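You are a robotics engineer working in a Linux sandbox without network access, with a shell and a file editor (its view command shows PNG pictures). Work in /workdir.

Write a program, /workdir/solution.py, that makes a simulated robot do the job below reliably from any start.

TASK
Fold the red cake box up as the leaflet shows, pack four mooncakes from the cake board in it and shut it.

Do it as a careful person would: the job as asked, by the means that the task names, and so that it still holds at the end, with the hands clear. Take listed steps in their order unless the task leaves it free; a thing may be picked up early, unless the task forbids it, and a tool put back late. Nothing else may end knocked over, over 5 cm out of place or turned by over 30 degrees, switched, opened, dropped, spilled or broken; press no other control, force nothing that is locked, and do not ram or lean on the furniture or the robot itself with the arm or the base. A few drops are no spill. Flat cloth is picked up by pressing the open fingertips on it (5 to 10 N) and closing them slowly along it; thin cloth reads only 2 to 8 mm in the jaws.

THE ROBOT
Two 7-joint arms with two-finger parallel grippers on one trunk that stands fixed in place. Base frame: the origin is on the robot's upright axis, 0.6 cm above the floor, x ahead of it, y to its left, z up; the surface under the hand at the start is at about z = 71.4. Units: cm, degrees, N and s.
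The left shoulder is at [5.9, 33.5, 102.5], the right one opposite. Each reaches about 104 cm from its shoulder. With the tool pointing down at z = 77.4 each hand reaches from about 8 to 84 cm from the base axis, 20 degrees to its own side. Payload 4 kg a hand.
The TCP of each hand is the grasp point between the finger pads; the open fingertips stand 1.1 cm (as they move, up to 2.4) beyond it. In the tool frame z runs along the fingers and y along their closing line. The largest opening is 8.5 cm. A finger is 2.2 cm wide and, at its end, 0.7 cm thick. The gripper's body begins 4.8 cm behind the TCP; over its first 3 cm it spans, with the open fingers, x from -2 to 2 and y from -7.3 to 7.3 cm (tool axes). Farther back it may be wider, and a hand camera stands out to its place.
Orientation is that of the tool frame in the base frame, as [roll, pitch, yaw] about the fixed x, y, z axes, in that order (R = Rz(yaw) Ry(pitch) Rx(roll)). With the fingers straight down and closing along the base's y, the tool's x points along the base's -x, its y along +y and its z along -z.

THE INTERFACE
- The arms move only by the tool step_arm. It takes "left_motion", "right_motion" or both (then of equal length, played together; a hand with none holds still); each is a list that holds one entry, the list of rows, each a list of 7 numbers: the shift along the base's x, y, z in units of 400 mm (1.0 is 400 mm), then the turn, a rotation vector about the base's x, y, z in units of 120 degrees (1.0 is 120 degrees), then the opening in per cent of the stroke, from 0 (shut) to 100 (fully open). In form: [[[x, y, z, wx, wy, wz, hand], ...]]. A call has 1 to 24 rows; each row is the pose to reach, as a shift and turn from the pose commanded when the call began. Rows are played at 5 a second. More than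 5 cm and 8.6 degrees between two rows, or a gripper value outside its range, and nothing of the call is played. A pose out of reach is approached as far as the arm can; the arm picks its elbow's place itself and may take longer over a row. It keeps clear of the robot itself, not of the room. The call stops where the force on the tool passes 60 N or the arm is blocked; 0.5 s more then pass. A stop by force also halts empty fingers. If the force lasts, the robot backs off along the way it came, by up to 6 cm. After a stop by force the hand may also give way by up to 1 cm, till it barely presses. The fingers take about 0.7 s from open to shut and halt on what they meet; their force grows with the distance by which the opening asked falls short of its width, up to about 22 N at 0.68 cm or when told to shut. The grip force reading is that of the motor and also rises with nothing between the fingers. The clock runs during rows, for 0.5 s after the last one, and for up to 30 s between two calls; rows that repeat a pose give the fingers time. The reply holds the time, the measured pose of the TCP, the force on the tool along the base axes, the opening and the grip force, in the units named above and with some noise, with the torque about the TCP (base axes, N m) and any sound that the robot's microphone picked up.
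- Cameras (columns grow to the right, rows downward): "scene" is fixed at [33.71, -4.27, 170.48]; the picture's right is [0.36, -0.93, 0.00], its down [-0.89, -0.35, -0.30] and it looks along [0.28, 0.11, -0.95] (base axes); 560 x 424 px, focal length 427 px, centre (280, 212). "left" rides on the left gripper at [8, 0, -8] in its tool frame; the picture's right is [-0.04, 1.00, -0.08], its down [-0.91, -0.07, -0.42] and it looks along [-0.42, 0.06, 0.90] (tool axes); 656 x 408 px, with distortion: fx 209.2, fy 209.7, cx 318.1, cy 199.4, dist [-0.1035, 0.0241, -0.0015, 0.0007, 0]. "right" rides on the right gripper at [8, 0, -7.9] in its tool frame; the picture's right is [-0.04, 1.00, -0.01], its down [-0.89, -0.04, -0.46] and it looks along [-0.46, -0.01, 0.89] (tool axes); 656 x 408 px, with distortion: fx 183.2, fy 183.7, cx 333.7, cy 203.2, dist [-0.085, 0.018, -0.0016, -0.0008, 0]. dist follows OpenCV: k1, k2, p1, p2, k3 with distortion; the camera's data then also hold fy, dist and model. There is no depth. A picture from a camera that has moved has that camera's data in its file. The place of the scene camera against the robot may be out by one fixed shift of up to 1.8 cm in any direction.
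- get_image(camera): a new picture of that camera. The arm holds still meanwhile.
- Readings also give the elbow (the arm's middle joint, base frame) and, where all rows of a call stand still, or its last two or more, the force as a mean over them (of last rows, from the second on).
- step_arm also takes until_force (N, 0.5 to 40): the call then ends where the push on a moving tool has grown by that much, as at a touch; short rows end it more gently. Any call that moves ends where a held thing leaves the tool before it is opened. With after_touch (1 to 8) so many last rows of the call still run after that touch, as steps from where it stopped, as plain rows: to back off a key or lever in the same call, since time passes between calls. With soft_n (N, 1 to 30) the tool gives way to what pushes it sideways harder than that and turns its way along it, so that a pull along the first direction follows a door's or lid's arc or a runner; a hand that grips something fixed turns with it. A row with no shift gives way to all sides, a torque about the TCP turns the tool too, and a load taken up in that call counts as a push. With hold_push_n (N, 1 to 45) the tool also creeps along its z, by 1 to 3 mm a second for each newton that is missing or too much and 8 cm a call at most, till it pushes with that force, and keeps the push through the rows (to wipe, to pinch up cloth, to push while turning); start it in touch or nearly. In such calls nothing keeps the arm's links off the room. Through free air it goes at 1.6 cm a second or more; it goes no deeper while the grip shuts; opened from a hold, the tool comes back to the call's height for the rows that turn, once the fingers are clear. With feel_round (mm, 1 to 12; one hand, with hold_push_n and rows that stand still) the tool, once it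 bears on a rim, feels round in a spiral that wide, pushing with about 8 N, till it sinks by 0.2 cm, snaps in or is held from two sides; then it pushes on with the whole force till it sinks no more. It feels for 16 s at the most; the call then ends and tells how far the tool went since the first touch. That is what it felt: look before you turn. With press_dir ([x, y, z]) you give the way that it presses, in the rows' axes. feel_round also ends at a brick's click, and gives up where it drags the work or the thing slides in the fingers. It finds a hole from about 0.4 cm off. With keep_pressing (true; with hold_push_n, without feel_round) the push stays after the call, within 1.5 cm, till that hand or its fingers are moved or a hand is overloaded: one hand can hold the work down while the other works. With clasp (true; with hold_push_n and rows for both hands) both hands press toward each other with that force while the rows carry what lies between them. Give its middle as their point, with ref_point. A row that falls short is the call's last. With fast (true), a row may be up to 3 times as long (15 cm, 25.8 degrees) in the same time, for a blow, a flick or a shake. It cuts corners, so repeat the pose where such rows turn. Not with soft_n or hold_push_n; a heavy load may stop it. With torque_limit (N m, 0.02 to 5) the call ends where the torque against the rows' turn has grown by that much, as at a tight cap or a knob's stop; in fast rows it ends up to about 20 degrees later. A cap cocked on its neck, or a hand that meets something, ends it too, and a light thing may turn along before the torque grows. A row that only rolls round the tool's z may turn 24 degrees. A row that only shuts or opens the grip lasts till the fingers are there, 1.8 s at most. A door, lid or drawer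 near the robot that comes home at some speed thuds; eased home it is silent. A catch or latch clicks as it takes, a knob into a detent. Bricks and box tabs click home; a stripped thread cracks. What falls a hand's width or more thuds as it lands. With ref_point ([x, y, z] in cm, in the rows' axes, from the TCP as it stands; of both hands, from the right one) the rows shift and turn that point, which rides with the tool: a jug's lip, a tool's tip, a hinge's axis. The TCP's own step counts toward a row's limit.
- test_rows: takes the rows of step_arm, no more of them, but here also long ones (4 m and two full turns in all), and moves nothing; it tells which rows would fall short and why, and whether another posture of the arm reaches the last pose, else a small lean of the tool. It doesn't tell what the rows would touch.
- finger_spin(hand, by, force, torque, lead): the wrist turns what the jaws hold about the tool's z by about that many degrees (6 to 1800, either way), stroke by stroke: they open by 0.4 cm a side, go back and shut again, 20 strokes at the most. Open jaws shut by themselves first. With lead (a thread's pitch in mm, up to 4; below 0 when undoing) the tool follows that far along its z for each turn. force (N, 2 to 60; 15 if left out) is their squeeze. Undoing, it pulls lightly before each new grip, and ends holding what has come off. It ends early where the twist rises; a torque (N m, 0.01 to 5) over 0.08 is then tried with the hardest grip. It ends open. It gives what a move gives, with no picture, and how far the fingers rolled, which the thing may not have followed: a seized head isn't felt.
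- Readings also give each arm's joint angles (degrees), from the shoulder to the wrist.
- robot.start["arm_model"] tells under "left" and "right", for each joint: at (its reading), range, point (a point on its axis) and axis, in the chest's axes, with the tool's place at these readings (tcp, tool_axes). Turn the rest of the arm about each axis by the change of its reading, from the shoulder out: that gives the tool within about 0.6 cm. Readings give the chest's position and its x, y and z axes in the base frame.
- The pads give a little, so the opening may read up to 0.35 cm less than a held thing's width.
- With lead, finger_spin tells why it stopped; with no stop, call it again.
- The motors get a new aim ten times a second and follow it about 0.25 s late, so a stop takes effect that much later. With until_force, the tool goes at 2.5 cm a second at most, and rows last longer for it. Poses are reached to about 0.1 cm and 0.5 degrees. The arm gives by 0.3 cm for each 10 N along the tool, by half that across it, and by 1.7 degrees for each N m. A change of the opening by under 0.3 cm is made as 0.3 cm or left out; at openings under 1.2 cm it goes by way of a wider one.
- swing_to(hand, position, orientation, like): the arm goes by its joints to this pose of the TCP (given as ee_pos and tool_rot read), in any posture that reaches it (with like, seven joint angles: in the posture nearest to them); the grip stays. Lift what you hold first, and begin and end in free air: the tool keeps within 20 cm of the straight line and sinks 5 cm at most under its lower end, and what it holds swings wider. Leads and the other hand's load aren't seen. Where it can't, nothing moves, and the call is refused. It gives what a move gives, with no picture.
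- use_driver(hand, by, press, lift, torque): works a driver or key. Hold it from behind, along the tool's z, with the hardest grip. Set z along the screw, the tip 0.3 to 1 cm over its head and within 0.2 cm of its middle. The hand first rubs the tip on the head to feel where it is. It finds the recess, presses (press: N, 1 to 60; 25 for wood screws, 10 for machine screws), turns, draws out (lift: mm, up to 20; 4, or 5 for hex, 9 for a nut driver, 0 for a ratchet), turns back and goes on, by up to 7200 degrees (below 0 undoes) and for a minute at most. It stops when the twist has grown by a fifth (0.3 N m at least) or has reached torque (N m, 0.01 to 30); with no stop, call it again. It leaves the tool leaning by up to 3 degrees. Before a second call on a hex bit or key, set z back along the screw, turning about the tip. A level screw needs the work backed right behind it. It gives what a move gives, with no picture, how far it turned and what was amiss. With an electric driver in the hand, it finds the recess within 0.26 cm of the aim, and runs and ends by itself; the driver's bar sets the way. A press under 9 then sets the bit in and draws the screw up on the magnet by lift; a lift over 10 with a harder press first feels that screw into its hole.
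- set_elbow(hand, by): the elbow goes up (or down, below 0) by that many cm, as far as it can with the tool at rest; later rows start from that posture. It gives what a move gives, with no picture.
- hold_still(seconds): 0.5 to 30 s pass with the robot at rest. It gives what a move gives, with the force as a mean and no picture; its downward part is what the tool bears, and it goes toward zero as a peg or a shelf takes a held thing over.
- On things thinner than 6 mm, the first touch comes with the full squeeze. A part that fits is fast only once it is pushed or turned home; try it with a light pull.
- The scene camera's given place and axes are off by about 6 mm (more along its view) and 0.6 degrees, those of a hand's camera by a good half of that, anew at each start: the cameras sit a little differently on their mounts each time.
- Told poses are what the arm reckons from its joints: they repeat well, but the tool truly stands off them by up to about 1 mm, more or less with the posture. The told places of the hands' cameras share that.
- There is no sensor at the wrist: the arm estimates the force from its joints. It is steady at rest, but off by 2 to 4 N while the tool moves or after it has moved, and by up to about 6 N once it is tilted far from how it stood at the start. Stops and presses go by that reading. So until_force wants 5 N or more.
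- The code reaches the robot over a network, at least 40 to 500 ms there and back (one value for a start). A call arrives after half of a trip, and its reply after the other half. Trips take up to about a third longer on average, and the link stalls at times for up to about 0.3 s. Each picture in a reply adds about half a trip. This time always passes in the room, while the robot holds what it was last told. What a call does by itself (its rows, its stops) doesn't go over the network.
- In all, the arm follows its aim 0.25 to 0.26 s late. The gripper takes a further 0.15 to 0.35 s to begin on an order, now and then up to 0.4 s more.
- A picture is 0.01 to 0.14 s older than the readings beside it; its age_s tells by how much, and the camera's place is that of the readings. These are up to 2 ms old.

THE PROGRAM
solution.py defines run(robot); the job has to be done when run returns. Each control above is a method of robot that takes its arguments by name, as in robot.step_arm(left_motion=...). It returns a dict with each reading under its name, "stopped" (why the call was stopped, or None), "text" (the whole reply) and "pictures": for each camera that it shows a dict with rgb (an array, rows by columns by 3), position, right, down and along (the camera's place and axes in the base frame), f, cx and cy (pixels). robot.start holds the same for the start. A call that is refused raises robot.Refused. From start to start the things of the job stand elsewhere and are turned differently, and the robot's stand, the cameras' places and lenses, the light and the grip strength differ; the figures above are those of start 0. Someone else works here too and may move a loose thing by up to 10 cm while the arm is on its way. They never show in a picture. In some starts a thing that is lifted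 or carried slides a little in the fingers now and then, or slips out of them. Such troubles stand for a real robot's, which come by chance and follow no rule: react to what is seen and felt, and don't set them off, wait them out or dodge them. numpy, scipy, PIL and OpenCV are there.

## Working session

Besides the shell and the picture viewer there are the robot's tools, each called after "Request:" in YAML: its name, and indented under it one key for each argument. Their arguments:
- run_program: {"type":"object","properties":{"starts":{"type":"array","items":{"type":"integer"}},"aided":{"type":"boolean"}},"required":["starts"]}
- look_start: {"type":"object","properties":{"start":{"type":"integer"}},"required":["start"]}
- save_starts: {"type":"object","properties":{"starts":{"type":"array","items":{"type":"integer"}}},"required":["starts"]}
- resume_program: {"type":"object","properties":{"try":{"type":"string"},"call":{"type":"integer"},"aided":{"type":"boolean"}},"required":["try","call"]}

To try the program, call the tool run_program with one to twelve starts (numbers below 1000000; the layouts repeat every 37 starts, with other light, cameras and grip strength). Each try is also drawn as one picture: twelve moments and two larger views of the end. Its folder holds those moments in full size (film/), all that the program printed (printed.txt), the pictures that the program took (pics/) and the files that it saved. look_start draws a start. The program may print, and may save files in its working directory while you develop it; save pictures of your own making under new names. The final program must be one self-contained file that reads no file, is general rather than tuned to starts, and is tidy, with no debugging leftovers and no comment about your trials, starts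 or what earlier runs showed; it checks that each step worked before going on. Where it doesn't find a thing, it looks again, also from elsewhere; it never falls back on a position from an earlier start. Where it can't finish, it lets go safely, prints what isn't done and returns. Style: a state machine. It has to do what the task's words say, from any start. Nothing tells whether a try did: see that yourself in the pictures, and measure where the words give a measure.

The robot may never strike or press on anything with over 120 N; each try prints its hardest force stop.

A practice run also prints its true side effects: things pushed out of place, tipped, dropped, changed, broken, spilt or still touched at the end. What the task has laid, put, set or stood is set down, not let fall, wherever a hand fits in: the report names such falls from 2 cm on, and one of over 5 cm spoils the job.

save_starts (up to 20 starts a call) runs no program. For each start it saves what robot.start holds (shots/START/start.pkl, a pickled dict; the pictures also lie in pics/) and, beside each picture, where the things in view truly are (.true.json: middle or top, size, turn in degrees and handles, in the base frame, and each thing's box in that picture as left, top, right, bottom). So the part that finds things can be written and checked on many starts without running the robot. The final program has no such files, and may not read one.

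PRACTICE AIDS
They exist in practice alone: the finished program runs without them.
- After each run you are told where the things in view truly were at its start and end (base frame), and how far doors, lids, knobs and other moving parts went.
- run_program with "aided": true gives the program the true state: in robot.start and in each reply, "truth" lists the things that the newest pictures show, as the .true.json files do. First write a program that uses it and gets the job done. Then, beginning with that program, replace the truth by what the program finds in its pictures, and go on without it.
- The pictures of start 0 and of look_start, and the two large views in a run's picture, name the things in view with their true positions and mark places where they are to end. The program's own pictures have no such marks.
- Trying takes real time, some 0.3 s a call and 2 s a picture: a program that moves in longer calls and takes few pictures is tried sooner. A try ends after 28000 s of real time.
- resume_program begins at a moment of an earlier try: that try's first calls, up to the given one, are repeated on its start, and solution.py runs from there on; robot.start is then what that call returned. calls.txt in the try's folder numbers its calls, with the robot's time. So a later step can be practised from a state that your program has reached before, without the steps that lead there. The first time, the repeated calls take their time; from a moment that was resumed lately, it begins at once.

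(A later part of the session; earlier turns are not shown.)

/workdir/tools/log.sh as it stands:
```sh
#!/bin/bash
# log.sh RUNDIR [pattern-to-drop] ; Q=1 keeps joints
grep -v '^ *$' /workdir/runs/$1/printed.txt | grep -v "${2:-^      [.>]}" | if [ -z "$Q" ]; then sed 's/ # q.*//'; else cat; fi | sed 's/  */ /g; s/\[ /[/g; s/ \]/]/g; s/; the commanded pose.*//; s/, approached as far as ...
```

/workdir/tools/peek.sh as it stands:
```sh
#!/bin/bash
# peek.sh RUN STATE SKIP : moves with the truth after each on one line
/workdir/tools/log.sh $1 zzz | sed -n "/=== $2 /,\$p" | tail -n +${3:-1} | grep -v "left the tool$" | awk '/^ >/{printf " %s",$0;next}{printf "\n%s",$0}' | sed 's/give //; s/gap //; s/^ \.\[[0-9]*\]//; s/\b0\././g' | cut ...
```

```bash
cd /workdir && for r in 16 1 9 28 31 32 36; do echo "## $r"; tools/log.sh 058_start$r | sed -n '/=== 14/,/=== 19/p' | grep "look lr" | cut -c1-200 | sed 's/.*ag//'; tools/log.sh 058_start$r zzz | awk '/=== 20/{c++} c==1' | sed -n '12,24p' | cut -c1-100; done
```

```text
## 16
 [0.91 0.88] ba=35/nan 
 [0.91 0.92] ba=30/nan LW=101/99 
 [0.9 0.93] ba=30/nan RW=85/93 
 [0.89 0.92] ba=35/nan fl=40/nan RW=85/93 
 .[477] r [-2.9 -8.8 11.8] give [0.07 -0.05 0.12] gap 0.0 41.9
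 .[478] r [-2.9 -7.3 9.3] give [0.08 -0.04 0.07] gap 0.0 41.7
 .[479] l [-3.3 5.6 5.9] give [0.1 0.04 -0.14] gap 8.53 0.2
 .[479] r [-2.9 -7. 8.3] give [0.07 -0.17 0.18] gap 0.0 41.6
 .[480] l [-3.3 5.4 5.5] give [0.07 0.02 -0.19] gap 8.53 0.2
 .[480] r [-2.9 -6.9 6.8] give [0.07 -0.01 0.17] gap 0.0 42.1
 .[481] l [-3.2 5.3 5.3] give [0.14 0.07 -0.14] gap 8.53 0.2
 .[481] r [-2.9 -7.2 5.4] give [0.07 0.04 0.3] gap 0.0 41.9
 .[482] l [-3.3 5.1 4.8] give [0.07 0.07 -0.2] gap 8.14 0.2
 .[483] r [-1.9 -12.9 8.6] give [0.11 0. 0.16] gap 0.0 41.6
 .[484] l [-3.2 5.1 4.9] give [0.16 0.16 0.31] gap 8.21 1.7
 .[485] l [-3.3 5. 7.4] give [0.07 0.04 -0.18] gap 8.14 0.0
 .[486] l [-3.3 4.9 14.5] give [0.11 0.02 -0.15] gap 8.14 0.0
## 1
 [0.86 0.91] ba=35/nan 
 [0.86 0.86] ba=29/nan LW=87/94 
 [0.86 0.9] ba=26/nan RW=95/nan 
 [0.71 0.88 0.7 0.88] ba=33/nan fl=40/nan 
 [0.88 0.89] 
 .[502] r [-3. -8.7 11.6] give [-0.03 0.08 -0.06] gap 0.0 37.8
 .[503] r [-3. -7.4 9.2] give [-0.05 -0.1 0.] gap 0.0 37.7
 .[504] l [-3.4 5.8 5.9] give [-0.01 0.15 -0.18] gap 8.53 1.9
 .[504] r [-3. -7. 8.] give [-0.02 -0.13 -0.12] gap 0.0 36.9
 .[505] l [-3.5 5.6 5.6] give [-0.1 0.24 -0.14] gap 8.4 2.5
 .[505] r [-3. -7. 6.5] give [-0.02 -0.1 -0.1] gap 0.0 36.7
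 .[506] l [-3.4 5.4 5.2] give [-0.02 0.19 -0.14] gap 8.4 1.9
 .[506] r [-3. -7.3 4.9] give [-0.04 -0.08 -0.14] gap 0.0 36.9
 .[507] l [-3.4 5.3 5.2] give [-0.04 0.22 0.12] gap 8.2 5.6
 [508] !! stopped in row 4 (left hand): the held thing left the tool
 .[509] r [-1.6 -13.3 8.5] give [-0.02 0.03 0.07] gap 0.0 37.9
 .[510] l [-3.4 4.9 4.6] give [-0.03 -0.03 -0.] gap 8.07 0.0
 .[511] l [-3.4 4.9 7.6] give [-0.03 -0.01 0.02] gap 8.07 0.0
## 9
 [0.9 0.9] ba=35/nan 
 [0.94 0.86] ba=28/nan LW=87/93 
 [0.9 0.89] ba=27/nan RW=86/nan 
 [0.95 0.88] ba=32/nan fl=80/nan 
 .[547] r [-3. -8.8 11.9] give [-0.02 -0.07 0.2] gap 0.0 62.3
 .[548] r [-3.1 -7.4 9.4] give [-0.05 -0.14 0.13] gap 0.0 61.9
 .[549] l [-3.4 5.8 6.2] give [-0.05 0.19 0.12] gap 8.51 0.6
 .[549] r [-3. -7. 8.2] give [-0.03 -0.17 0.08] gap 0.0 62.1
 .[550] l [-3.4 5.6 5.9] give [-0.04 0.17 0.13] gap 8.43 1.8
 .[550] r [-3. -7.1 6.7] give [0.01 -0.15 0.14] gap 0.0 68.0
 .[551] l [-3.3 5.4 5.5] give [0.02 0.15 0.09] gap 8.29 1.4
 .[551] r [-3. -7.4 5.2] give [-0. -0.16 0.1] gap 0.0 67.8
 .[552] l [-3.4 5.2 5.3] give [-0.07 0.18 0.29] gap 8.2 5.5
 [553] !! stopped in row 1 (left hand): the held thing left the tool
 .[554] r [-1.9 -13. 8.5] give [0.02 0.02 0.07] gap 0.0 62.1
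 .[555] l [-3.3 5. 4.7] give [0.03 0.06 0.03] gap 8.01 0.7
 .[556] l [-3.3 4.9 7.7] give [0.04 0.02 0.06] gap 8.01 0.1
## 28
 [0.9 0.92] ba=34/nan 
 [0.9 0.94] ba=29/nan LW=88/92 
 [0.86 0.92] ba=29/nan RW=87/nan 
 [0.93 0.89] ba=35/nan fl=59/nan 
 .[451] r [-3. -8.8 11.9] give [0.03 -0.03 0.24] gap 0.0 63.7
 .[452] r [-3. -7.5 9.4] give [0.01 -0.19 0.14] gap 0.0 64.0
 .[453] l [-3.5 5.8 6.1] give [-0.16 0.2 0.04] gap 8.53 1.1
 .[453] r [-3. -7.1 8.2] give [0.03 -0.21 0.15] gap 0.0 63.8
 .[454] l [-3.5 5.6 5.8] give [-0.13 0.19 0.05] gap 8.35 1.3
 .[454] r [-3. -7.1 6.8] give [0.02 -0.2 0.17] gap 0.0 70.8
 .[455] l [-3.5 5.3 5.5] give [-0.13 0.13 0.06] gap 8.35 1.6
 .[455] r [-3. -7.4 5.2] give [0.05 -0.13 0.15] gap 0.0 70.1
 .[456] l [-3.5 5.4 5.3] give [-0.15 0.31 0.28] gap 7.92 4.6
 .[457] r [-1.9 -13. 8.7] give [0.01 -0.02 0.22] gap 0.0 63.9
 .[458] l [-3.4 4.9 4.7] give [-0.06 -0.04 0.05] gap 8.15 0.1
 .[459] l [-3.4 4.9 7.5] give [-0. 0.03 -0.08] gap 8.15 0.0
 .[460] l [-3.4 4.9 14.6] give [-0. 0.01 -0.01] gap 8.15 0.1
## 31
 [0.93 0.83] ba=36/nan 
 [0.92 0.69 0.91 0.76] ba=28/nan LW=85/nan 
 [0.92 0.82] ba=28/nan RW=86/91 
 [0.91 0.8] ba=34/nan fl=60/nan 
 [0.99 0.82] 
 .[485] r [-3. -8.8 11.7] give [-0. 0. 0.06] gap 0.0 19.4
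 .[486] r [-3. -7.3 9.3] give [-0.02 -0.09 0.03] gap 0.0 19.6
 .[487] l [-3.4 5.6 6.1] give [0.01 0.04 0.01] gap 8.53 0.1
 .[487] r [-3.1 -7. 8.] give [-0.07 -0.13 -0.05] gap 0.0 19.3
 .[488] l [-3.4 5.4 5.8] give [-0.01 0.03 0.04] gap 8.37 2.5
 .[488] r [-3. -7.1 6.6] give [-0.05 -0.19 -0.04] gap 0.0 14.0
 .[489] l [-3.4 5.2 5.4] give [0.01 0. 0.04] gap 8.27 1.8
 .[489] r [-3. -7.4 5.] give [-0.05 -0.13 -0.07] gap 0.0 14.3
 .[490] l [-3.3 5.1 5.4] give [0.07 0.07 0.37] gap 8.27 1.3
 .[491] r [-2. -13. 8.4] give [0.02 -0.01 0.01] gap 0.0 19.3
 .[492] l [-3.3 4.8 4.7] give [0.03 -0.06 0.08] gap 8.03 2.8
 .[493] l [-3.4 4.9 7.6] give [0.01 0.02 0.02] gap 7.93 0.0
 .[494] l [-3.3 4.9 14.6] give [0.08 -0.02 0.02] gap 7.93 0.0
## 32
 [0.92 0.88] ba=35/nan 
 [0.95 0.86] ba=28/nan LW=83/93 
 [0.93 0.91] ba=27/nan LW=83/93 RW=83/90 
 [0.92 0.91] ba=34/nan fl=60/nan LW=83/93 
 [0.93 0.9] LW=83/93 
 .[634] r [-3. -8.7 11.5] give [-0. 0.01 -0.17] gap 0.0 73.7
 .[635] r [-3. -7.3 9.] give [0. -0.08 -0.21] gap 0.0 73.7
 .[636] l [-3.5 5.7 6.1] give [-0.09 0.07 0.06] gap 8.51 1.5
 .[636] r [-3. -7.1 7.8] give [0. -0.19 -0.25] gap 0.0 82.4
 .[637] l [-3.5 5.5 5.8] give [-0.11 0.14 0.04] gap 8.51 1.2
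 .[637] r [-3. -7. 6.3] give [0.01 -0.09 -0.3] gap 0.0 82.9
 .[638] l [-3.5 5.3 5.4] give [-0.1 0.04 0.01] gap 8.51 0.4
 .[638] r [-3. -7.3 4.8] give [0. -0.05 -0.31] gap 0.0 82.7
 .[639] l [-3.5 5.3 5.3] give [-0.15 0.26 0.25] gap 8.12 1.9
 .[640] r [-1.8 -13.1 8.2] give [0.01 -0. -0.18] gap 0.0 73.4
 .[641] l [-3.4 5. 4.6] give [0.01 0.06 -0.01] gap 8.12 0.3
 .[642] l [-3.4 4.9 7.7] give [-0.02 0.01 0.04] gap 8.12 0.0
 .[643] l [-3.4 4.9 14.6] give [-0.03 0. -0.] gap 8.12 0.1
## 36
 [0.98 0.88] ba=36/nan 
 [0.97 0.87] ba=28/29 LW=87/nan 
 [0.98 0.95] ba=28/nan RW=90/92 
 [0.93 0.89] ba=35/nan fl=40/nan 
 [0.94 0.88] 
 .[527] r [-3. -8.8 11.7] give [-0.03 -0.03 0.04] gap 0.0 33.5
 .[528] r [-3. -7.4 9.3] give [-0.04 -0.12 0.01] gap 0.0 33.6
 .[529] l [-3.4 5.8 5.9] give [-0.08 0.18 -0.09] gap 8.52 2.1
 .[529] r [-3. -7. 8.] give [0.02 -0.14 -0.05] gap 0.0 33.3
 .[530] l [-3.4 5.6 5.7] give [-0.07 0.22 -0.05] gap 8.49 2.2
 .[530] r [-3. -7. 6.6] give [-0.03 -0.1 -0.04] gap 0.0 35.7
 .[531] l [-3.4 5.3 5.3] give [-0.08 0.12 -0.08] gap 8.31 2.5
 .[531] r [-3. -7.4 5.] give [-0.01 -0.16 -0.08] gap 0.0 35.9
 .[532] l [-3.5 5.5 5.3] give [-0.16 0.44 0.3] gap 7.35 8.7
 [533] !! stopped in row 1 (left hand): the held thing left the tool
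 .[534] r [-1.9 -13.2 8.4] give [-0.01 -0.08 -0.02] gap 0.0 33.3
 .[535] l [-3.4 4.9 4.6] give [0.01 0.01 -0.01] gap 8.04 0.6
 .[536] l [-3.4 4.9 7.6] give [-0.02 0.03 -0.] gap 8.01 0.0
```

```bash
cd /workdir && tools/log.sh 058_start32 zzz | sed -n '/=== 19/,/=== 20/p' | awk '/gap/{ if ($0 ~ /^ \./) {n=split($0,a," "); g=a[n-1]; f=a[n]; key=a[2] a[3]; } } {print}' | sed 's/give //; s/\b0\././g' | cut -c1-150 | head -110; head -3 runs/058_start32/calls.txt | cut -c1-200
```

```text
=== 19 pack the cakes (after call 335)
 .[336] l [-29.9 -.8 24.9] [.06 -.01 -.03] gap .0 73.9
 [337] look l [46.1 12.9 -91.9] err [.04 -.02] -.2 ag [.88] 
 .[338] r [4.1 -.1 17.] [.09 -.08 -.02] gap .0 73.1
 [339] cakes 0/4 IN
 .[340] r [30.5 16.9 22.] [.09 -.02 -.02] gap .0 73.9
 [341] cakes 3/4 [-. . .] dD-.6 [-.1 .1 .] dD-.7 [-. -.1 .] dD-.6 IN
 .[342] r [21.1 1.6 11.] [.04 -.02 .01] gap 8.47 .0
 [343] cakes 4/4 [.2 -.1 .] dD-.5 [-.1 -.2 .] dD-.7 [.1 -.1 .] dD-.6 [.1 -.3 .] dD-.6 IN
 .[344] r [21.3 1.7 7.] [-.01 -.09 -.03] gap 6.4 .1
 .[345] r [21.3 1.7 2.] [.04 -.05 -.04] gap 6.4 .0
 .[346] r [21.3 1.7 2.] [.04 -.04 -.] gap 5.48 .0
 .[347] r [21.3 1.7 2.] [.05 -.05 -.05] gap 5.48 .0
 .[348] r [21.3 1.7 1.9] [.06 -.06 -.05] gap 5.48 .2
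 .[349] r [21.4 1.7 1.9] [.06 -.06 -.08] gap 5.48 .1
 .[350] r [21.4 1.7 1.9] [.06 -.06 -.08] gap 5.43 .0
 .[351] r [21.4 1.7 1.9] [.06 -.06 -.09] gap 5.39 .4
 .[352] r [21.4 1.7 1.9] [.06 -.06 -.09] gap 5.39 .0
 .[353] r [21.4 1.7 1.9] [.06 -.06 -.09] gap 5.32 .1
 .[354] r [21.4 1.7 1.9] [.06 -.06 -.1] gap 5.28 .0
 .[355] r [21.4 1.7 1.9] [.07 -.06 -.1] gap 5.32 .0
 .[356] r [21.4 1.7 1.9] [.06 -.06 -.11] gap 5.28 .2
 .[357] r [21.4 1.7 1.9] [.06 -.06 -.11] gap 5.24 .0
 .[358] r [21.4 1.7 1.9] [.07 -.06 -.12] gap 5.24 .1
 .[359] r [21.4 1.7 1.9] [.06 -.06 -.12] gap 5.19 .1
 .[360] r [21.4 1.7 1.9] [.07 -.06 -.13] gap 5.13 .0
 .[361] r [21.4 1.7 1.9] [.07 -.06 -.13] gap 5.17 .0
 .[362] r [21.4 1.7 1.9] [.07 -.06 -.13] gap 5.19 .1
 .[363] r [21.4 1.7 1.9] [.06 -.06 -.14] gap 5.08 .1
 .[364] r [21.3 1.7 1.8] [.05 -.03 -.16] gap 5.08 .0
 .[365] r [21.3 1.7 1.8] [.05 -.04 -.18] gap 5.04 .0
 .[366] r [21.3 1.7 1.8] [.05 -.04 -.18] gap 5.04 .1
 .[367] r [21.3 1.7 1.8] [.05 -.03 -.19] gap 5.04 .5
 .[368] r [21.3 1.7 1.8] [.05 -.04 -.18] gap 4.95 .6
 .[369] r [21.3 1.7 1.8] [.05 -.03 -.18] gap 4.99 .7
 .[370] r [21.3 1.7 1.8] [.05 -.03 -.18] gap 4.99 .8
 .[371] r [21.3 1.7 1.8] [.05 -.04 -.19] gap 4.93 1.6
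 .[372] r [21.3 1.7 1.8] [.06 -.04 -.2] gap 4.93 1.6
 .[373] r [21.3 1.7 1.8] [.05 -.03 -.18] gap 4.93 2.0
 .[374] r [21.3 1.7 1.8] [.03 -.02 -.17] gap 4.75 5.8
 .[375] r [21.3 1.7 5.5] [.03 -.03 -.14] gap 4.75 5.1
 .[376] r [13.1 3.4 5.4] [.06 -.11 -.22] gap 4.75 5.2
 [377] look l [46.1 12.9 -92.] err [.07 .02] -.3 ag [.87] 
 .[378] r [-3.2 3.5 4.6] [-. -.02 -.17] gap 4.75 5.0
 .[379] r [-3.2 3.5 .9] [-.02 -.03 -.06] gap 4.8 5.9
 .[380] r [-3.1 3.4 .9] [.05 -.09 -.13] gap 5.63 .1
 .[381] r [-3.2 3.5 8.9] [-. -.02 -.08] gap 5.63 .0
=== 19 pack the cakes (after call 381)
 .[382] l [-29.9 -1.2 24.9] [.04 -.02 -.05] gap .0 73.5
 [383] look l [46. 12.9 -92.1] err [.06 -.02] -.3 ag [.82 .82] LW=83/93 
 .[384] r [4.1 -.1 16.8] [.07 -.07 -.17] gap .0 54.3
 [385] cakes 1/4 [. .1 .] dD0.2 IN [-3.3 3.6 1.8]
 .[386] r [30.3 17. 21.9] [.02 -.11 -.14] gap .0 54.6
 [387] cakes 3/4 [-. . .] dD-.6 [-.1 -. .] dD-.6 [-. .4 .] dD-.2 IN [-3.3 3.6 1.8]
 .[388] r [24.4 9.4 10.8] [.03 -.12 -.23] gap 8.51 .0
 [389] cakes 2/4 [-. -.2 .] dD-.6 [.1 -.1 .] dD-.5 IN [-3.3 3.6 1.8]
 .[390] r [24.5 9.5 6.8] [-.02 -.09 -.19] gap 6.45 .2
 .[391] r [24.5 9.6 1.9] [.01 -.03 -.14] gap 6.45 .1
 .[392] r [24.5 9.6 1.8] [.04 -.07 -.17] gap 5.52 .6
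 .[393] r [24.5 9.6 1.8] [.03 -.04 -.19] gap 5.52 .0
 .[394] r [24.5 9.6 1.9] [.04 -.03 -.12] gap 5.43 .1
 .[395] r [24.5 9.6 1.9] [.04 -.03 -.13] gap 5.39 .1
 .[396] r [24.5 9.6 1.8] [.02 -. -.16] gap 5.37 .1
 .[397] r [24.5 9.6 1.8] [.05 -.04 -.16] gap 5.39 .4
 .[398] r [24.5 9.6 1.9] [.05 -.05 -.12] gap 5.32 .0
 .[399] r [24.5 9.6 1.9] [.05 -.04 -.14] gap 5.32 .1
 .[400] r [24.5 9.6 1.9] [.05 -.04 -.14] gap 5.32 .3
 .[401] r [24.5 9.6 1.9] [.05 -.03 -.14] gap 5.28 .0
 .[402] r [24.5 9.6 1.9] [.05 -.02 -.15] gap 5.17 .0
 .[403] r [24.5 9.6 1.8] [.05 -.03 -.15] gap 5.17 .1
 .[404] r [24.5 9.6 1.8] [.05 -.02 -.16] gap 5.17 .1
 .[405] r [24.6 9.6 1.9] [.06 -.04 -.12] gap 5.17 .0
 .[406] r [24.5 9.6 1.9] [.05 -.03 -.12] gap 5.08 .2
 .[407] r [24.5 9.6 1.9] [.05 -.03 -.13] gap 5.08 .0
 .[408] r [24.6 9.6 1.8] [.06 -.03 -.15] gap 5.04 1.0
 .[409] r [24.6 9.6 1.9] [.06 -.02 -.15] gap 5.04 .5
 .[410] r [24.6 9.6 1.9] [.05 -.01 -.05] gap 4.99 1.1
 .[411] r [24.5 9.6 2.] [.04 -. -.02] gap 4.95 2.9
 .[412] r [24.6 9.6 5.5] [.07 -.03 -.08] gap 4.93 2.6
 .[413] r [13. 3.4 5.5] [-.03 -.06 -.06] gap 4.93 2.5
 [414] look l [46.1 12.9 -91.9] err [.07 .02] -.1 ag [.88] 
 .[415] r [3.2 3.5 4.8] [-.01 . -.05] gap 4.93 2.6
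 .[416] r [3.2 3.5 1.1] [-.01 -.01 .07] gap 4.95 3.1
 .[417] r [3.2 3.4 .9] [.02 -.07 -.1] gap 5.72 .1
 .[418] r [3.2 3.4 8.9] [-.02 -.08 -.07] gap 5.72 .0
=== 19 pack the cakes (after call 418)
 .[419] l [-29.9 -1.1 24.9] [.04 -.02 -.05] gap .0 73.6
 [420] look l [46.1 12.9 -91.9] err [.05 .02] -.1 ag [.88] 
 .[421] r [4.1 -. 16.9] [.09 -.05 -.06] gap .0 73.6
 [422] cakes 2/4 [.1 . .] dD0.1 [.1 .1 .] dD0.2 IN [-3.3 3.6 1.8] [3.1 3.6 1.8]
 .[423] r [30.3 16.9 21.9] [-.01 -.02 -.1] gap .0 74.2
 [424] cakes 3/4 [-.1 -.1 .] dD-.6 [-.1 .3 .] dD-.2 [. .5 .] dD-.6 IN [-3.3 3.6 1.8] [3.1 3.6 1.8]
 .[425] r [30.3 4.1 10.9] [.04 -.14 -.07] gap 8.51 .1
 [426] cakes 2/4 [.1 -.1 .] dD-.5 [-.2 -. .] dD-.6 IN [-3.3 3.6 1.8] [3.1 3.6 1.8]
 .[427] r [30.3 4.3 6.9] [-.01 -.08 -.08] gap 6.45 .1
 .[428] r [30.3 4.4 1.9] [.03 -.03 -.08] gap 6.45 .0
 .[429] r [30.3 4.3 2.] [.05 -.06 -.05] gap 5.52 .2
 .[430] r [30.3 4.3 1.9] [.05 -.07 -.09] gap 5.48 .0
 .[431] r [30.3 4.4 1.9] [.03 -.03 -.11] gap 5.43 .1
 .[432] r [30.3 4.4 1.9] [.03 -.03 -.11] gap 5.48 .1
 .[433] r [30.3 4.4 1.9] [.03 -.03 -.11] gap 5.48 .1
 .[434] r [30.3 4.4 1.9] [.03 -.03 -.12] gap 5.39 .1
 .[435] r [30.3 4.4 1.9] [.03 -.03 -.12] gap 5.37 .0
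 .[436] r [30.3 4.4 1.9] [.03 -.03 -.13] gap 5.39 .2
 .[437] r [30.3 4.4 1.9] [.03 -.03 -.13] gap 5.37 .1
 .[438] r [30.3 4.4 1.9] [.03 -.03 -.14] gap 5.32 .1
 .[439] r [30.3 4.4 1.9] [.03 -.03 -.14] gap 5.32 .1
 .[440] r [30.3 4.4 1.9] [.03 -.03 -.15] gap 5.28 .1
 .[441] r [30.3 4.4 1.8] [.03 -.03 -.15] gap 5.28 .2
 .[442] r [30.3 4.4 1.8] [.03 -.03 -.16] gap 5.24 .0
1 2.2 s step_arm
2 3.6 s swing_to
3 5.9 s step_arm
```

```bash
cd /workdir && tools/log.sh 058_start32 zzz | sed -n '/=== 19/,/=== 20/p' | sed 's/give //; s/\b0\././g' | cut -c1-150 | tail -n +111 | awk '{ if ($0 ~ /^ \./ && $NF < 0.7 && $0 ~ / (1\.[6-9]|2\.[0-2]?)\] /) next; print }'
```

```text
 .[450] r [30.3 4.4 1.8] [.02 -.03 -.21] gap 5.04 1.0
 .[453] r [30.3 4.4 1.8] [.01 -.02 -.23] gap 4.99 .8
 .[454] r [30.3 4.4 1.8] [.01 -.01 -.22] gap 4.99 1.0
 .[455] r [30.3 4.4 1.8] [.01 -.01 -.21] gap 4.93 1.5
 .[456] r [30.3 4.4 1.8] [.01 -.04 -.21] gap 4.93 1.2
 .[457] r [30.3 4.4 1.8] [.01 -.04 -.24] gap 4.93 1.3
 .[458] r [30.3 4.4 1.8] [-. -.02 -.19] gap 4.75 6.7
 .[459] r [30.3 4.4 5.4] [.04 -.04 -.15] gap 4.75 6.4
 .[460] r [13. -2.9 5.4] [.03 . -.19] gap 4.75 6.4
 [461] look l [46.1 12.9 -91.9] err [.07 .02] -.1 ag [.87] 
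 .[462] r [-3.1 -3. 4.6] [.05 -.06 -.23] gap 4.75 6.1
 .[463] r [-3.2 -3. .9] [-.01 -.03 -.06] gap 4.75 6.6
 .[464] r [-3.2 -3.1 .8] [.01 -.1 -.24] gap 5.72 .0
 .[465] r [-3.1 -3. 8.9] [.07 -.1 -.15] gap 5.72 .0
=== 19 pack the cakes (after call 465)
 .[466] l [-29.9 -1.1 24.9] [.04 -.02 -.05] gap .0 74.1
 [467] look l [46.1 12.9 -92.] err [.04 .] -.2 ag [.84 .84] 
 .[468] r [4.1 -.1 16.9] [.09 -.08 -.15] gap .0 74.1
 [469] cakes 3/4 [.1 . .] dD0.1 [. .1 .] dD0.2 [. .1 .] dD0.2 IN [-3.3 3.6 1.8] [3.1 3.6 1.8] [-3.2 -3. 1.8]
 .[470] r [30.4 17. 21.8] [.05 -.04 -.22] gap .0 73.9
 [471] cakes 2/4 [-.1 .4 .] dD-.2 [. .6 .] dD-.6 IN [-3.3 3.6 1.8] [3.1 3.6 1.8] [-3.2 -3. 1.8]
 .[472] r [37. 1.1 21.8] [.07 -.1 -.25] gap .0 73.8
 [473] cakes 2/4 [-.1 .1 .] dD-.8 [.1 1.1 .] dD-1.2 IN [-3.3 3.6 1.8] [3.1 3.6 1.8] [-3.2 -3. 1.8]
 .[474] r [25.2 -3.2 10.8] [.01 -.03 -.16] gap 8.51 .1
 [475] cakes 1/4 [. -.1 .] dD-.5 IN [-3.3 3.6 1.8] [3.1 3.6 1.8] [-3.2 -3. 1.8]
 .[476] r [25.5 -3.1 6.8] [.07 -.03 -.18] gap 6.45 .1
 .[500] r [25.5 -3.1 1.7] [.07 -.04 -.33] gap 4.99 1.0
 .[501] r [25.5 -3.1 1.7] [.07 -.04 -.33] gap 4.99 .9
 .[502] r [25.5 -3.1 1.7] [.07 -.03 -.33] gap 4.99 1.6
 .[503] r [25.5 -3.1 1.7] [.08 -.04 -.34] gap 4.93 2.0
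 .[504] r [25.5 -3.1 1.7] [.07 -.02 -.3] gap 4.95 1.6
 [505] !! stopped in row 4 (right hand): the held thing left the tool
 .[525] r [25.5 -3.1 1.9] [.02 -. -.12] gap 4.44 .7
 .[526] r [25.4 -3.1 1.9] [.01 -. -.12] gap 4.49 .7
 .[527] r [25.4 -3.1 1.9] [.01 -. -.12] gap 4.4 1.3
 .[528] r [25.5 -3.1 1.9] [.02 -. -.12] gap 4.44 1.2
 .[529] r [25.4 -3.1 1.9] [.01 -. -.1] gap 4.36 2.1
 [530] !! stopped in row 4 (right hand): the held thing left the tool
 .[546] r [25.4 -3.1 1.9] [.01 .02 -.06] gap 4.0 .7
 .[549] r [25.4 -3.1 1.9] [.01 .02 -.06] gap 3.92 .8
Setback at "pack the cakes": there is no cake between the fingers
 .[551] r [25.4 -3. 16.] [-. .02 .] gap 4.73 1.2
=== 19 pack the cakes (after call 551)
 .[552] l [-30. -1.1 24.9] [-.05 -.05 -.08] gap .0 73.7
 [553] look l [46.1 12.9 -91.9] err [.04 .01] -.1 ag [.87] 
 .[554] r [3.9 -. 16.9] [-.07 -.04 -.07] gap .0 71.2
 [555] cakes 3/4 [.1 . .] dD0.1 [. .2 .] dD0.2 [.1 .1 .] dD0.2 IN [-3.3 3.6 1.8] [3.1 3.6 1.8] [-3.2 -3. 1.8]
 .[556] r [30.4 16.9 22.] [-.02 -.04 -.01] gap .0 70.8
 [557] cakes 2/4 [-. .3 .] dD-.2 [. .6 .] dD-.5 IN [-3.3 3.6 1.8] [3.1 3.6 1.8] [-3.2 -3. 1.8]
 .[558] r [37. 1.1 21.9] [.09 -.03 -.1] gap .0 70.4
 [559] cakes 2/4 [-. .1 .] dD-1.3 [.1 1.1 .] dD-1.1 IN [-3.3 3.6 1.8] [3.1 3.6 1.8] [-3.2 -3. 1.8]
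 .[560] r [25.3 -3.1 11.] [.04 . -.04] gap 8.47 .0
 [561] cakes 1/4 [-. -.1 .] dD-1.3 IN [-3.3 3.6 1.8] [3.1 3.6 1.8] [-3.2 -3. 1.8]
 .[562] r [25.5 -3. 6.9] [-. .02 -.07] gap 5.87 .1
 .[566] r [25.5 -3.1 1.9] [.01 . -.06] gap 4.95 .9
 .[591] r [25.4 -3.1 1.8] [-.01 . -.19] gap 4.36 .7
 .[609] r [25.4 -3.1 1.7] [-.01 . -.25] gap 3.92 1.3
 .[610] r [25.4 -3.1 1.7] [-.01 . -.25] gap 3.92 .7
 .[611] r [25.4 -3.1 1.8] [-.01 . -.25] gap 3.92 .9
 .[612] r [25.4 -3.1 1.8] [-.01 . -.24] gap 3.87 2.7
 .[613] r [25.5 -3.1 5.4] [.04 . -.23] gap 3.87 2.1
 .[614] r [13. -3. 5.4] [-.06 -.02 -.23] gap 3.87 2.8
 [615] look l [46.1 12.9 -91.9] err [.04 .04] -.1 ag [.87] 
 .[616] r [3.2 -2.9 4.6] [.01 .02 -.24] gap 3.87 2.0
 .[617] r [3.2 -3. .9] [-.01 .01 -.13] gap 3.87 2.7
 .[618] r [3.2 -3. .8] [.01 -.01 -.24] gap 4.69 .0
 .[619] r [3.2 -3. 8.8] [.02 -.03 -.18] gap 4.69 .0
=== 19 pack the cakes (after call 619)
 .[620] l [-30. -1.1 24.9] [-.04 .01 -.02] gap .0 73.8
 [621] look l [46.1 12.9 -91.9] err [.03 .03] -.1 ag [.87] 
 .[622] r [4.1 -.1 16.8] [.06 -.04 -.2] gap .0 73.9
 [623] cakes 4/4 [.1 . .] dD0.1 [.1 .1 .] dD0.2 [. .1 .] dD0.2 [-. -.1 .] dD-.5 IN [-3.3 3.6 1.8] [3.1 3.6 1.8] [-3.2 -3. 1.8] [3.1 -2.9 1.8]
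=== 20 shut the lid (after call 623)
```

```bash
cd /workdir && cat > tools/grips.py <<'E'
import sys,re,glob
for d in sorted(sum([glob.glob(f'/workdir/runs/{a}*') for a in sys.argv[1:]],[])):
    L=open(d+'/printed.txt').read().split('\n'); on=False; seq=[]; print('##',d.split('/')[-1]); shut=0
    for l in L:
        if l.startswith('==='): on='19 pack' in l
        if not on: continue
        if '!!' in l: seq.append('!!')
        m=re.match(r'\s+\.\[(\d+)\] r \[(.*?)\] give .* gap (\S+) (\S+)',l)
        if m:
            z=float(m[2].split()[2]); x=float(m[2].split()[0])
            if float(m[3])==0: shut=m[4]
            if z<3.2 and abs(x)>8: seq.append(f'{m[3]}/{m[4]}')
            elif seq: print('  shut',shut,len(seq),' '.join(seq[-7:]),'->',m[3],m[4]); seq=[]
E
python3 tools/grips.py 058; sed -n '372,376p;503,508p' runs/058_start32/calls.txt; grep -A8 "\.\[504\]" runs/058_start32/printed.txt | cut -c1-220
```

```text
## 058_start1
  shut 36.5 13 5.35/0.0 5.28/0.0 5.2/0.0 5.2/0.0 5.2/0.2 5.15/0.9 5.12/2.4 -> 5.12 1.5
  shut 23.7 11 5.45/0.1 5.35/0.0 5.28/0.1 5.28/0.1 5.2/0.4 5.15/1.3 5.12/2.8 -> 5.12 3.0
  shut 34.3 12 5.4/0.0 5.35/0.1 5.25/0.0 5.25/0.0 5.2/1.4 5.2/0.4 5.08/7.4 -> 5.08 6.5
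  shut 36.7 16 5.33/0.0 5.25/0.0 5.25/0.1 5.15/0.1 5.15/0.0 5.08/2.2 5.08/2.8 -> 5.08 3.1
## 058_start16
  shut 40.4 17 5.47/0.1 5.4/0.0 5.33/0.1 5.33/0.1 5.26/0.5 5.26/0.1 5.18/3.3 -> 5.18 3.0
  shut 41.7 18 5.44/0.0 5.36/0.1 5.29/0.1 5.29/0.8 5.29/0.1 5.26/2.0 5.26/3.1 -> 5.26 3.1
  shut 42.0 15 5.51/0.0 5.44/0.0 5.4/0.1 5.4/0.1 5.36/1.1 5.33/1.9 5.33/2.4 -> 5.33 2.2
  shut 40.6 16 5.44/0.1 5.36/0.2 5.36/0.1 5.33/1.0 5.36/1.1 5.33/2.0 5.29/4.4 -> 5.29 4.6
## 058_start2
## 058_start28
  shut 64.7 4 6.76/3.3 6.79/1.8 5.77/2.3 !! -> 5.63 0.0
  shut 58.5 19 5.37/0.3 5.37/0.2 5.31/0.8 5.37/0.2 5.28/2.2 5.31/1.3 5.25/3.3 -> 5.25 3.2
  shut 53.3 18 5.39/0.0 5.37/0.0 5.31/0.0 5.28/1.4 5.28/1.1 5.28/1.9 5.25/2.8 -> 5.25 1.8
  shut 64.3 18 5.45/0.1 5.39/0.1 5.39/0.0 5.37/0.0 5.31/0.4 5.31/0.8 5.28/3.2 -> 5.28 3.0
  shut 58.4 17 5.39/0.0 5.39/0.1 5.39/0.1 5.31/0.9 5.31/0.3 5.31/1.1 5.28/2.8 -> 5.28 2.4
## 058_start31
  shut 17.3 10 5.04/0.0 4.91/0.0 4.91/0.0 4.81/0.4 4.76/1.0 4.68/2.0 4.68/2.6 -> 4.68 2.6
  shut 19.5 15 4.73/0.8 4.68/0.9 !! 4.37/1.1 4.45/1.4 4.45/1.3 4.37/2.6 -> 4.37 3.4
  shut 19.5 1 !! -> 4.37 2.8
  shut 12.4 13 4.84/0.4 4.76/1.0 !! 4.6/0.8 4.55/1.7 4.55/1.4 4.47/2.8 -> 4.47 2.9
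  shut 19.5 14 4.81/0.6 4.76/0.4 !! 4.63/0.0 4.6/1.0 4.55/1.5 4.47/3.1 -> 4.47 3.4
  shut 19.5 1 !! -> 4.47 2.3
## 058_start32
  shut 73.9 30 4.95/0.6 4.99/0.7 4.99/0.8 4.93/1.6 4.93/1.6 4.93/2.0 4.75/5.8 -> 4.75 5.1
  shut 54.6 21 5.17/0.0 5.08/0.2 5.08/0.0 5.04/1.0 5.04/0.5 4.99/1.1 4.95/2.9 -> 4.93 2.6
  shut 74.2 31 4.99/0.3 4.99/0.8 4.99/1.0 4.93/1.5 4.93/1.2 4.93/1.3 4.75/6.7 -> 4.75 6.4
  shut 73.8 74 4.0/0.1 4.07/0.0 4.0/0.7 4.0/0.1 4.0/0.4 3.92/0.8 4.73/0.0 -> 4.73 1.2
  shut 70.4 50 4.0/0.0 4.0/0.0 4.0/0.0 3.92/1.3 3.92/0.7 3.92/0.9 3.87/2.7 -> 3.87 2.1
## 058_start36
  shut 35.1 14 4.83/0.1 4.83/0.2 4.71/0.2 4.71/0.0 4.65/0.7 4.59/0.9 4.44/3.2 -> 4.44 2.9
  shut 36.3 21 !! 4.47/0.6 !! 4.41/1.4 4.35/1.3 4.32/2.2 4.29/2.7 -> 4.29 2.7
  shut 36.6 21 4.56/0.5 4.56/0.8 4.47/1.1 !! 4.47/1.5 4.41/1.2 4.35/2.6 -> 4.35 2.1
  shut 36.6 1 !! -> 4.35 2.1
  shut 34.8 15 4.68/0.1 4.68/0.0 4.59/0.3 4.59/0.3 4.56/0.4 !! 4.41/3.3 -> 4.41 4.0
## 058_start9
  shut 62.5 25 4.87/0.2 4.87/0.1 4.87/0.1 4.79/1.5 4.79/1.3 4.79/1.5 4.76/2.5 -> 4.76 2.6
  shut 58.0 25 4.84/0.1 4.84/0.2 4.84/0.0 4.76/1.1 4.76/1.4 4.73/2.2 4.73/2.5 -> 4.73 2.7
  shut 55.0 21 4.93/0.1 4.93/0.0 4.84/0.8 4.87/0.1 4.84/1.0 4.84/0.5 4.79/2.4 -> 4.79 2.2
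  shut 62.3 26 4.87/0.1 4.87/0.8 4.87/0.3 4.79/1.7 4.84/0.7 4.79/1.1 4.76/3.3 -> 4.76 3.5
372 768.5 s step_arm
373 770.8 s step_arm
374 773.0 s step_arm
375 774.7 s step_arm
376 776.1 s step_arm
503 1002.6 s step_arm
504 1004.7 s step_arm
505 1007.1 s step_arm
506 1008.0 s step_arm
507 1010.3 s step_arm
508 1012.4 s step_arm
      .[504] r [25.5 -3.1  1.7] give [ 0.07 -0.02 -0.3 ] gap 4.95 1.6 # q [ 27  40  -4 112   5  28  11] el [ 30 -21 135]
   [505] !! stopped in row 4 (right hand): the held thing left the tool; the commanded pose is now the measured one
      .[506] r [25.5 -3.1  2. ] give [ 0.02 -0.   -0.01] gap 4.88 0.1 # q [ 27  39  -4 112   5  29  11] el [ 30 -21 135]
      .[507] r [25.5 -3.1  1.9] give [ 0.02 -0.   -0.05] gap 4.93 0.2 # q [ 27  39  -4 112   5  29  11] el [ 30 -21 135]
      .[508] r [25.5 -3.1  1.9] give [ 0.02 -0.   -0.05] gap 4.88 0.4 # q [ 27  39  -4 112   5  29  11] el [ 30 -21 135]
      .[509] r [25.5 -3.1  1.9] give [ 0.02 -0.   -0.06] gap 4.84 0.4 # q [ 27  39  -4 112   5  29  11] el [ 30 -21 135]
      .[510] r [25.5 -3.1  1.9] give [ 0.02 -0.   -0.06] gap 4.8 0.2 # q [ 27  39  -4 112   5  29  11] el [ 30 -21 135]
      .[511] r [25.5 -3.1  1.9] give [ 0.02 -0.   -0.07] gap 4.8 0.0 # q [ 27  39  -4 112   5  29  11] el [ 30 -21 135]
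      .[512] r [25.5 -3.1  1.9] give [ 0.02 -0.   -0.07] gap 4.75 0.0 # q [ 27  39  -4 112   5  29  11] el [ 30 -21 135]
```

```bash
cd /workdir; for r in 2 16 32; do grep "=== \(11\|12\|19\|20\) " runs/058_start$r/printed.txt | awk '!s[$2]++' | tr '\n' ';'; echo; done; tools/peek.sh 058_start2 11 1 | head -48; cat tools/sub.py
```

```text
=== 11 fold the front wall up (after call 181);=== 12 roll the inner wall in (after call 208);
=== 11 fold the front wall up (after call 196);=== 12 roll the inner wall in (after call 223);=== 19 pack the cakes (after call 328);=== 20 shut the lid (after call 466);
=== 11 fold the front wall up (after call 189);=== 12 roll the inner wall in (after call 216);=== 19 pack the cakes (after call 335);=== 20 shut the lid (after call 623);

=== 11 fold the front wall up (after call 181)
 r [19.5 -4.2 17.1] [-.05 .03 .08] .0 25.9
 l [-1.1 1.7 12.] [.06 .07 -.02] .0 25.8
 [184] look r [50.7 18. -80.8] err [-.18 -.2] -.0 ag [.93] 
 l [-1.1 1.7 .9] [.06 .08 -.07] .0 25.6
 l [-1.2 1.7 .3] [.03 .08 1.83] .0 25.7
 [187] look r [50.7 18. -80.8] err [-.19 -.2] -.0 ag [.87] 
 r [13.9 -19.2 12.1] [-.06 .04 .07] .0 25.7
 r [-.1 -19. 1.1] [-.07 .03 .05] .0 26.5
 r [-.1 -18.9 .] [-.06 .06 .29] .0 26.1
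 r [-.1 -18.2 .] [-.07 .01 .1] .0 26.2
 r [-. -18.1 .1] [-.04 -1.52 .13] .0 21.4
 l [-1.1 1.7 .3] [.05 .95 1.85] .0 26.0
 r [. -15.6 3.] [.02 -.24 -.07] .0 22.0
 r [-.1 -19.2 3.5] [-.06 .03 .02] .0 25.5
 l [-1.1 1.7 .3] [.06 .12 1.82] .0 25.7
 r [-. -19.4 .4] [-.05 .03 .04] .0 25.7
 r [-.1 -10.8 5.4] [-.06 -.01 .16] .0 21.9
 r [-. -17.3 .5] [-.02 -.03 .08] .0 25.8
 r [-.1 -9.1 3.5] [-.08 -.28 .13] .0 22.1
 r [14. -15.3 14.1] [.01 -.04 .09] .0 25.9
 l [-1.1 1.7 .9] [.04 .11 -.01] .0 26.3
 l [-1.2 1.7 12.] [-.02 .07 .03] .0 25.9
 l [-19.9 2.3 16.9] [.01 .05 -.07] .0 25.7
 r [19.6 -4.1 17.] [-.01 .05 -.02] .0 26.0
 [208] look lr [51. 17.8 -80.9] err [-.07 -.05] .4 ag [.93 .9] fr=54/49 in=7/18 
=== 12 roll the inner wall in (after call 208)
 r [19.6 -4.1 17.] [. .04 .] .0 25.6
 l [-1.2 1.6 12.] [-.01 .05 -.03] .0 25.0
 [211] look r [51.1 17.9 -80.6] err [-.11 .02] .6 ag [.9] in=7/18 
 l [-1.2 1.7 1.] [.01 .07 -.05] .0 25.4
 l [-1.2 1.7 .3] [.03 .08 1.82] .0 25.7
 [214] look r [51.1 17.8 -80.5] err [-.06 .1] .7 ag [.88] in=7/18 
 r [2.3 -16.2 10.7] [-.04 . .02] 3.6 .1
 r [2.3 -16.3 5.7] [.01 -.06 .02] 3.6 .1
 r [2.2 -6.7 5.1] [-.07 -.03 .41] 3.65 1.0
 r [2.1 -6.8 4.] [-.16 -.01 .4] 3.48 3.7
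 r [2.2 -7.1 3.4] [-.12 -.1 .3] 2.6 3.1
 r [2.2 -7.3 3.] [-.09 . .33] 2.12 3.5
 r [2.3 -7.5 3.1] [.02 .17 .13] 2.52 3.4
 r [2.4 -7.4 3.5] [.12 .26 .24] 2.65 6.2
 r [2.4 -7.5 3.5] [.11 .52 .52] 2.55 21.0
 r [2.3 -7.6 3.5] [.05 .41 1.01] 2.0 8.3
 r [2.2 -7.5 3.1] [-.06 .31 1.28] 1.73 19.2
Setback at "roll the inner wall in": the inner wall jams
 r [2.3 -7.4 3.2] [-.02 .36 1.34] 3.0 1.4
 r [5.4 -7.6 16.1] [.02 -.04 -.01] 2.95 .0
def sub(f,*pairs):
    f='/workdir/src/'+f; s=open(f).read()
    for a,b in pairs:
        assert s.count(a)==1,(f,a,s.count(a))
        s=s.replace(a,b)
    open(f,'w').write(s)
def between(f,a,b,new):
    f='/workdir/src/'+f; s=open(f).read(); i=s.index(a); j=s.index(b,i+1) if b else len(s)
    open(f,'w').write(s[:i]+new+s[j:])
```

```bash
cd /workdir && tools/peek.sh 058_start9 11 1 | head -24; for d in runs/05[4-8]_*; do echo -n "$(basename $d) "; grep -v '^ *$' $d/printed.txt | sed -n '/=== 11/,/=== 12/p' | grep "look lr" | sed 's/.*\] //' | tr '\n' ';'; echo; done
```

```text
=== 11 fold the front wall up (after call 223)
 r [20. -1.2 17.1] [.03 .02 .09] .0 54.7
 l [-1.3 1.6 12.1] [-.08 . .06] .0 62.2
 [226] look r [55.2 -1.2 -89.5] err [.05 -.23] -.0 ag [.91] 
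 l [-1.3 1.6 1.] [-.1 -.01 -.02] .0 62.1
 l [-1.1 1.8 .3] [.04 .18 1.81] .0 62.3
 [229] look r [55.7 -1.4 -89.6] err [.1 .08] .0 ag [.84 .88] 
 r [14. -19.2 12.] [-.03 .03 -.01] .0 54.3
 r [-. -19. 1.] [-.03 -.02 .] .0 55.2
 r [-. -19. .] [-.01 . .26] .0 55.2
 r [-. -18.4 .] [-.01 -.15 .1] .0 68.0
 r [-. -17.8 .] [-.05 -1.26 .13] .0 67.8
 l [-1.3 1.6 .3] [.01 1.36 1.86] .0 62.3
 r [.1 -15.9 3.2] [.05 -.73 .23] .0 67.3
 r [. -19.1 3.5] [.03 .07 .04] .0 54.3
 l [-1.4 1.6 .3] [-.02 .51 1.83] .0 62.0
 r [. -19.4 .3] [.03 .03 -.01] .0 54.8
 r [-.1 -10.8 5.3] [-.07 -. .15] .0 67.6
 r [.1 -17.3 .4] [.05 -.07 .03] .0 55.0
 r [-.1 -8.9 3.5] [-.05 -.14 .12] .0 67.9
 r [14. -15.3 14.1] [.03 -.03 .14] .0 54.8
 l [-1.5 1.1 .9] [-.08 -.01 .04] .0 62.0
 l [-1.5 1.1 12.] [-.1 .02 .02] .0 61.7
054_start8 
055_start1 fr=46/48 in=59/42 ;
055_start2 fr=49/49 in=16/17 ;
055_start21 
055_start25 
055_start26 fr=48/50 in=41/41 ;
055_start31 fr=6/1 in=4/18 RFE=75/89 ;fr=11/0 in=4/24 RFE=75/89 ;fr=50/49 in=37/38 RFE=75/89 ;
055_start32 fr=52/49 in=37/39 ;
055_start6 
056_start2 fr=54/49 in=7/18 ;
056_start21 fr=40/47 in=60/42 ;
056_start25 fr=45/47 in=43/41 ;
056_start26 fr=48/50 in=41/41 ;
056_start31 fr=51/50 in=35/38 ;
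056_start6 fr=52/49 in=39/44 ;
057_start26 
058_start1 fr=52/48 in=45/40 ;
058_start16 fr=56/50 in=11/20 ;
058_start2 fr=54/49 in=7/18 ;
058_start28 fr=58/46 in=18/40 ;
058_start31 fr=54/49 in=31/40 ;
058_start32 fr=54/49 in=37/40 ;
058_start36 fr=51/50 in=35/39 ;
058_start9 fr=45/44 in=14/15 ;
```

```bash
cd /workdir && for d in runs/05[6-8]_*; do echo -n "$(basename $d) "; tools/peek.sh $(basename $d) 12 1 | grep -v '!!' | sed -n '15,18p' | sed 's/ r \[[^ ]* //' | tr '\n' '|' | cut -c1-190; echo; done
```

```text
056_start2 -7.4 2.8] [-.08 .16 .32] 2.0 4.2  > [. -. -.8] in=54 ri=97|-7.4 2.7] [-.1 .25 .63] 1.88 13.2  > [. -. -.8] in=58 LFE=90|-7.4 2.7] [-.09 .33 .92] 1.85 31.9  > [. -. -.8] | l [-. 2.1 2.7] [.02

056_start21 -7.5 2.7] [-. .06 .17] 1.99 2.6  > [.2 -.1 -.8] in=139 ri=11|-7.6 2.7] [-.01 .1 .56] 1.76 20.5  > [.2 -.1 -.8] ri=17|-7.8 2.7] [-.05 .03 .86] 1.37 24.7  > [.2 -.1 -1.] fr=91 in=131 LS=90 RS=

056_start25 -7. 2.9] [.01 .45 .37] 1.9 2.0  > [.2 .3 -.3] fr=90 in=138 ri=11|-7.1 2.8] [.02 .59 .66] 1.84 15.3  > [.2 .3 -.3] ri=14|-7.1 2.7] [.03 .66 .92] 1.73 29.8  > [.2 .3 -.3] in=137 ri=19| l [-.1 

056_start26 -7.3 2.9] [.01 .25 .36] 2.04 5.4  > [. .1 -.4] in=138 LFE=90 RFE=90|-7.3 2.8] [-.01 .34 .66] 1.89 13.3  > [. .1 -.4] ri=13|-7.4 2.7] [.01 .41 .9] 1.79 23.9  > [. .1 -.4] ri=16| l [-. 1.9 .8]

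056_start31 -7. 3.6] [-.2 .5 1.14] 2.73 12.3  > [.1 .2 -.3] ri=23|-7.2 3.7] [-.13 .42 1.56] 2.0 7.9  > [.1 .2 -.3] in=124 RS=87 ri=39|-7.4 3.4] [-.13 .33 1.62] 1.25 6.9  > [.1 .2 -.3] ri=41| if actions[

056_start6 -7.2 2.8] [.03 .29 .31] 1.91 1.4  > [. .1 -.5] fr=91 in=140 RFE=90|-7.3 2.7] [.05 .43 .64] 1.76 18.1  > [. .1 -.5] ri=16|-7.5 2.6] [.02 .31 .8] 1.36 22.9  > [. .1 -.7] in=131 ri=36| l [-.1 1

057_start26 -7.5 3.] [-.04 .19 -.] 2.6 6.1  > [-. .1 -.4] RFE=90 ri=13|-7.7 3.3] [-.01 -.04 -.03] 2.72 9.2  > [-. -. -.2] 1 fr=91 in=132 ri=32|-7.9 3.] [-.01 .15 -.03] 2.56 20.4  > [-. -. -.4] in=130 ri

058_start1 -7.2 3.2] [.02 .38 .21] 2.52 4.0|-7.4 3.4] [.09 .3 .11] 2.6 6.6|-7.6 3.5] [.09 .39 .48] 2.05 13.8|-7.7 2.5] [.12 .32 .04] 1.88 9.7|

058_start16 -7.5 3.1] [.03 .15 .09] 2.45 2.0|-7.6 3.4] [.03 .1 .13] 2.45 2.3|-7.8 3.5] [-.02 .24 .44] 1.94 3.9|-7.9 2.6] [-.05 .13 .11] 1.76 3.5|

058_start2 -7.5 3.1] [.02 .17 .13] 2.52 3.4|-7.4 3.5] [.12 .26 .24] 2.65 6.2|-7.5 3.5] [.11 .52 .52] 2.55 21.0|-7.6 3.5] [.05 .41 1.01] 2.0 8.3|

058_start28 -7.3 3.1] [.1 .33 .14] 2.49 3.5|-7.6 3.1] [.13 .12 -.22] 2.61 10.3|-7.7 3.2] [.11 .29 .17] 2.15 29.7|-7.6 2.6] [.09 .42 .15] 1.91 19.3|

058_start31 -7.1 3.3] [-.08 .51 .31] 2.55 4.9|-7.2 3.3] [-.04 .48 .17] 2.68 6.6|-7.3 3.3] [-.05 .67 .42] 2.44 17.9|-7.3 3.3] [-.03 .65 .77] 2.08 8.8|

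058_start32 -7.4 3.] [-.02 .26 .08] 2.53 4.0|-7.5 3.7] [.01 .23 .36] 2.4 1.8|-7.6 3.7] [.02 .45 .71] 1.87 2.3|-7.6 3.5] [-.07 .38 .96] 1.65 4.1|

058_start36 -7.2 3.4] [-.06 .43 .4] 2.52 1.0|-7.2 3.3] [-.04 .46 .19] 2.55 10.7|-7.4 3.4] [-.04 .65 .48] 2.19 24.8|-7.4 3.4] [-.05 .56 .91] 1.83 4.1|

058_start9 -7.3 3.2] [.09 .29 .2] 2.44 1.2|-7.3 3.5] [.16 .35 .18] 2.44 2.2|-7.4 3.5] [.16 .58 .48] 2.07 12.6|-7.5 3.1] [.07 .45 .59] 1.68 3.7|
```

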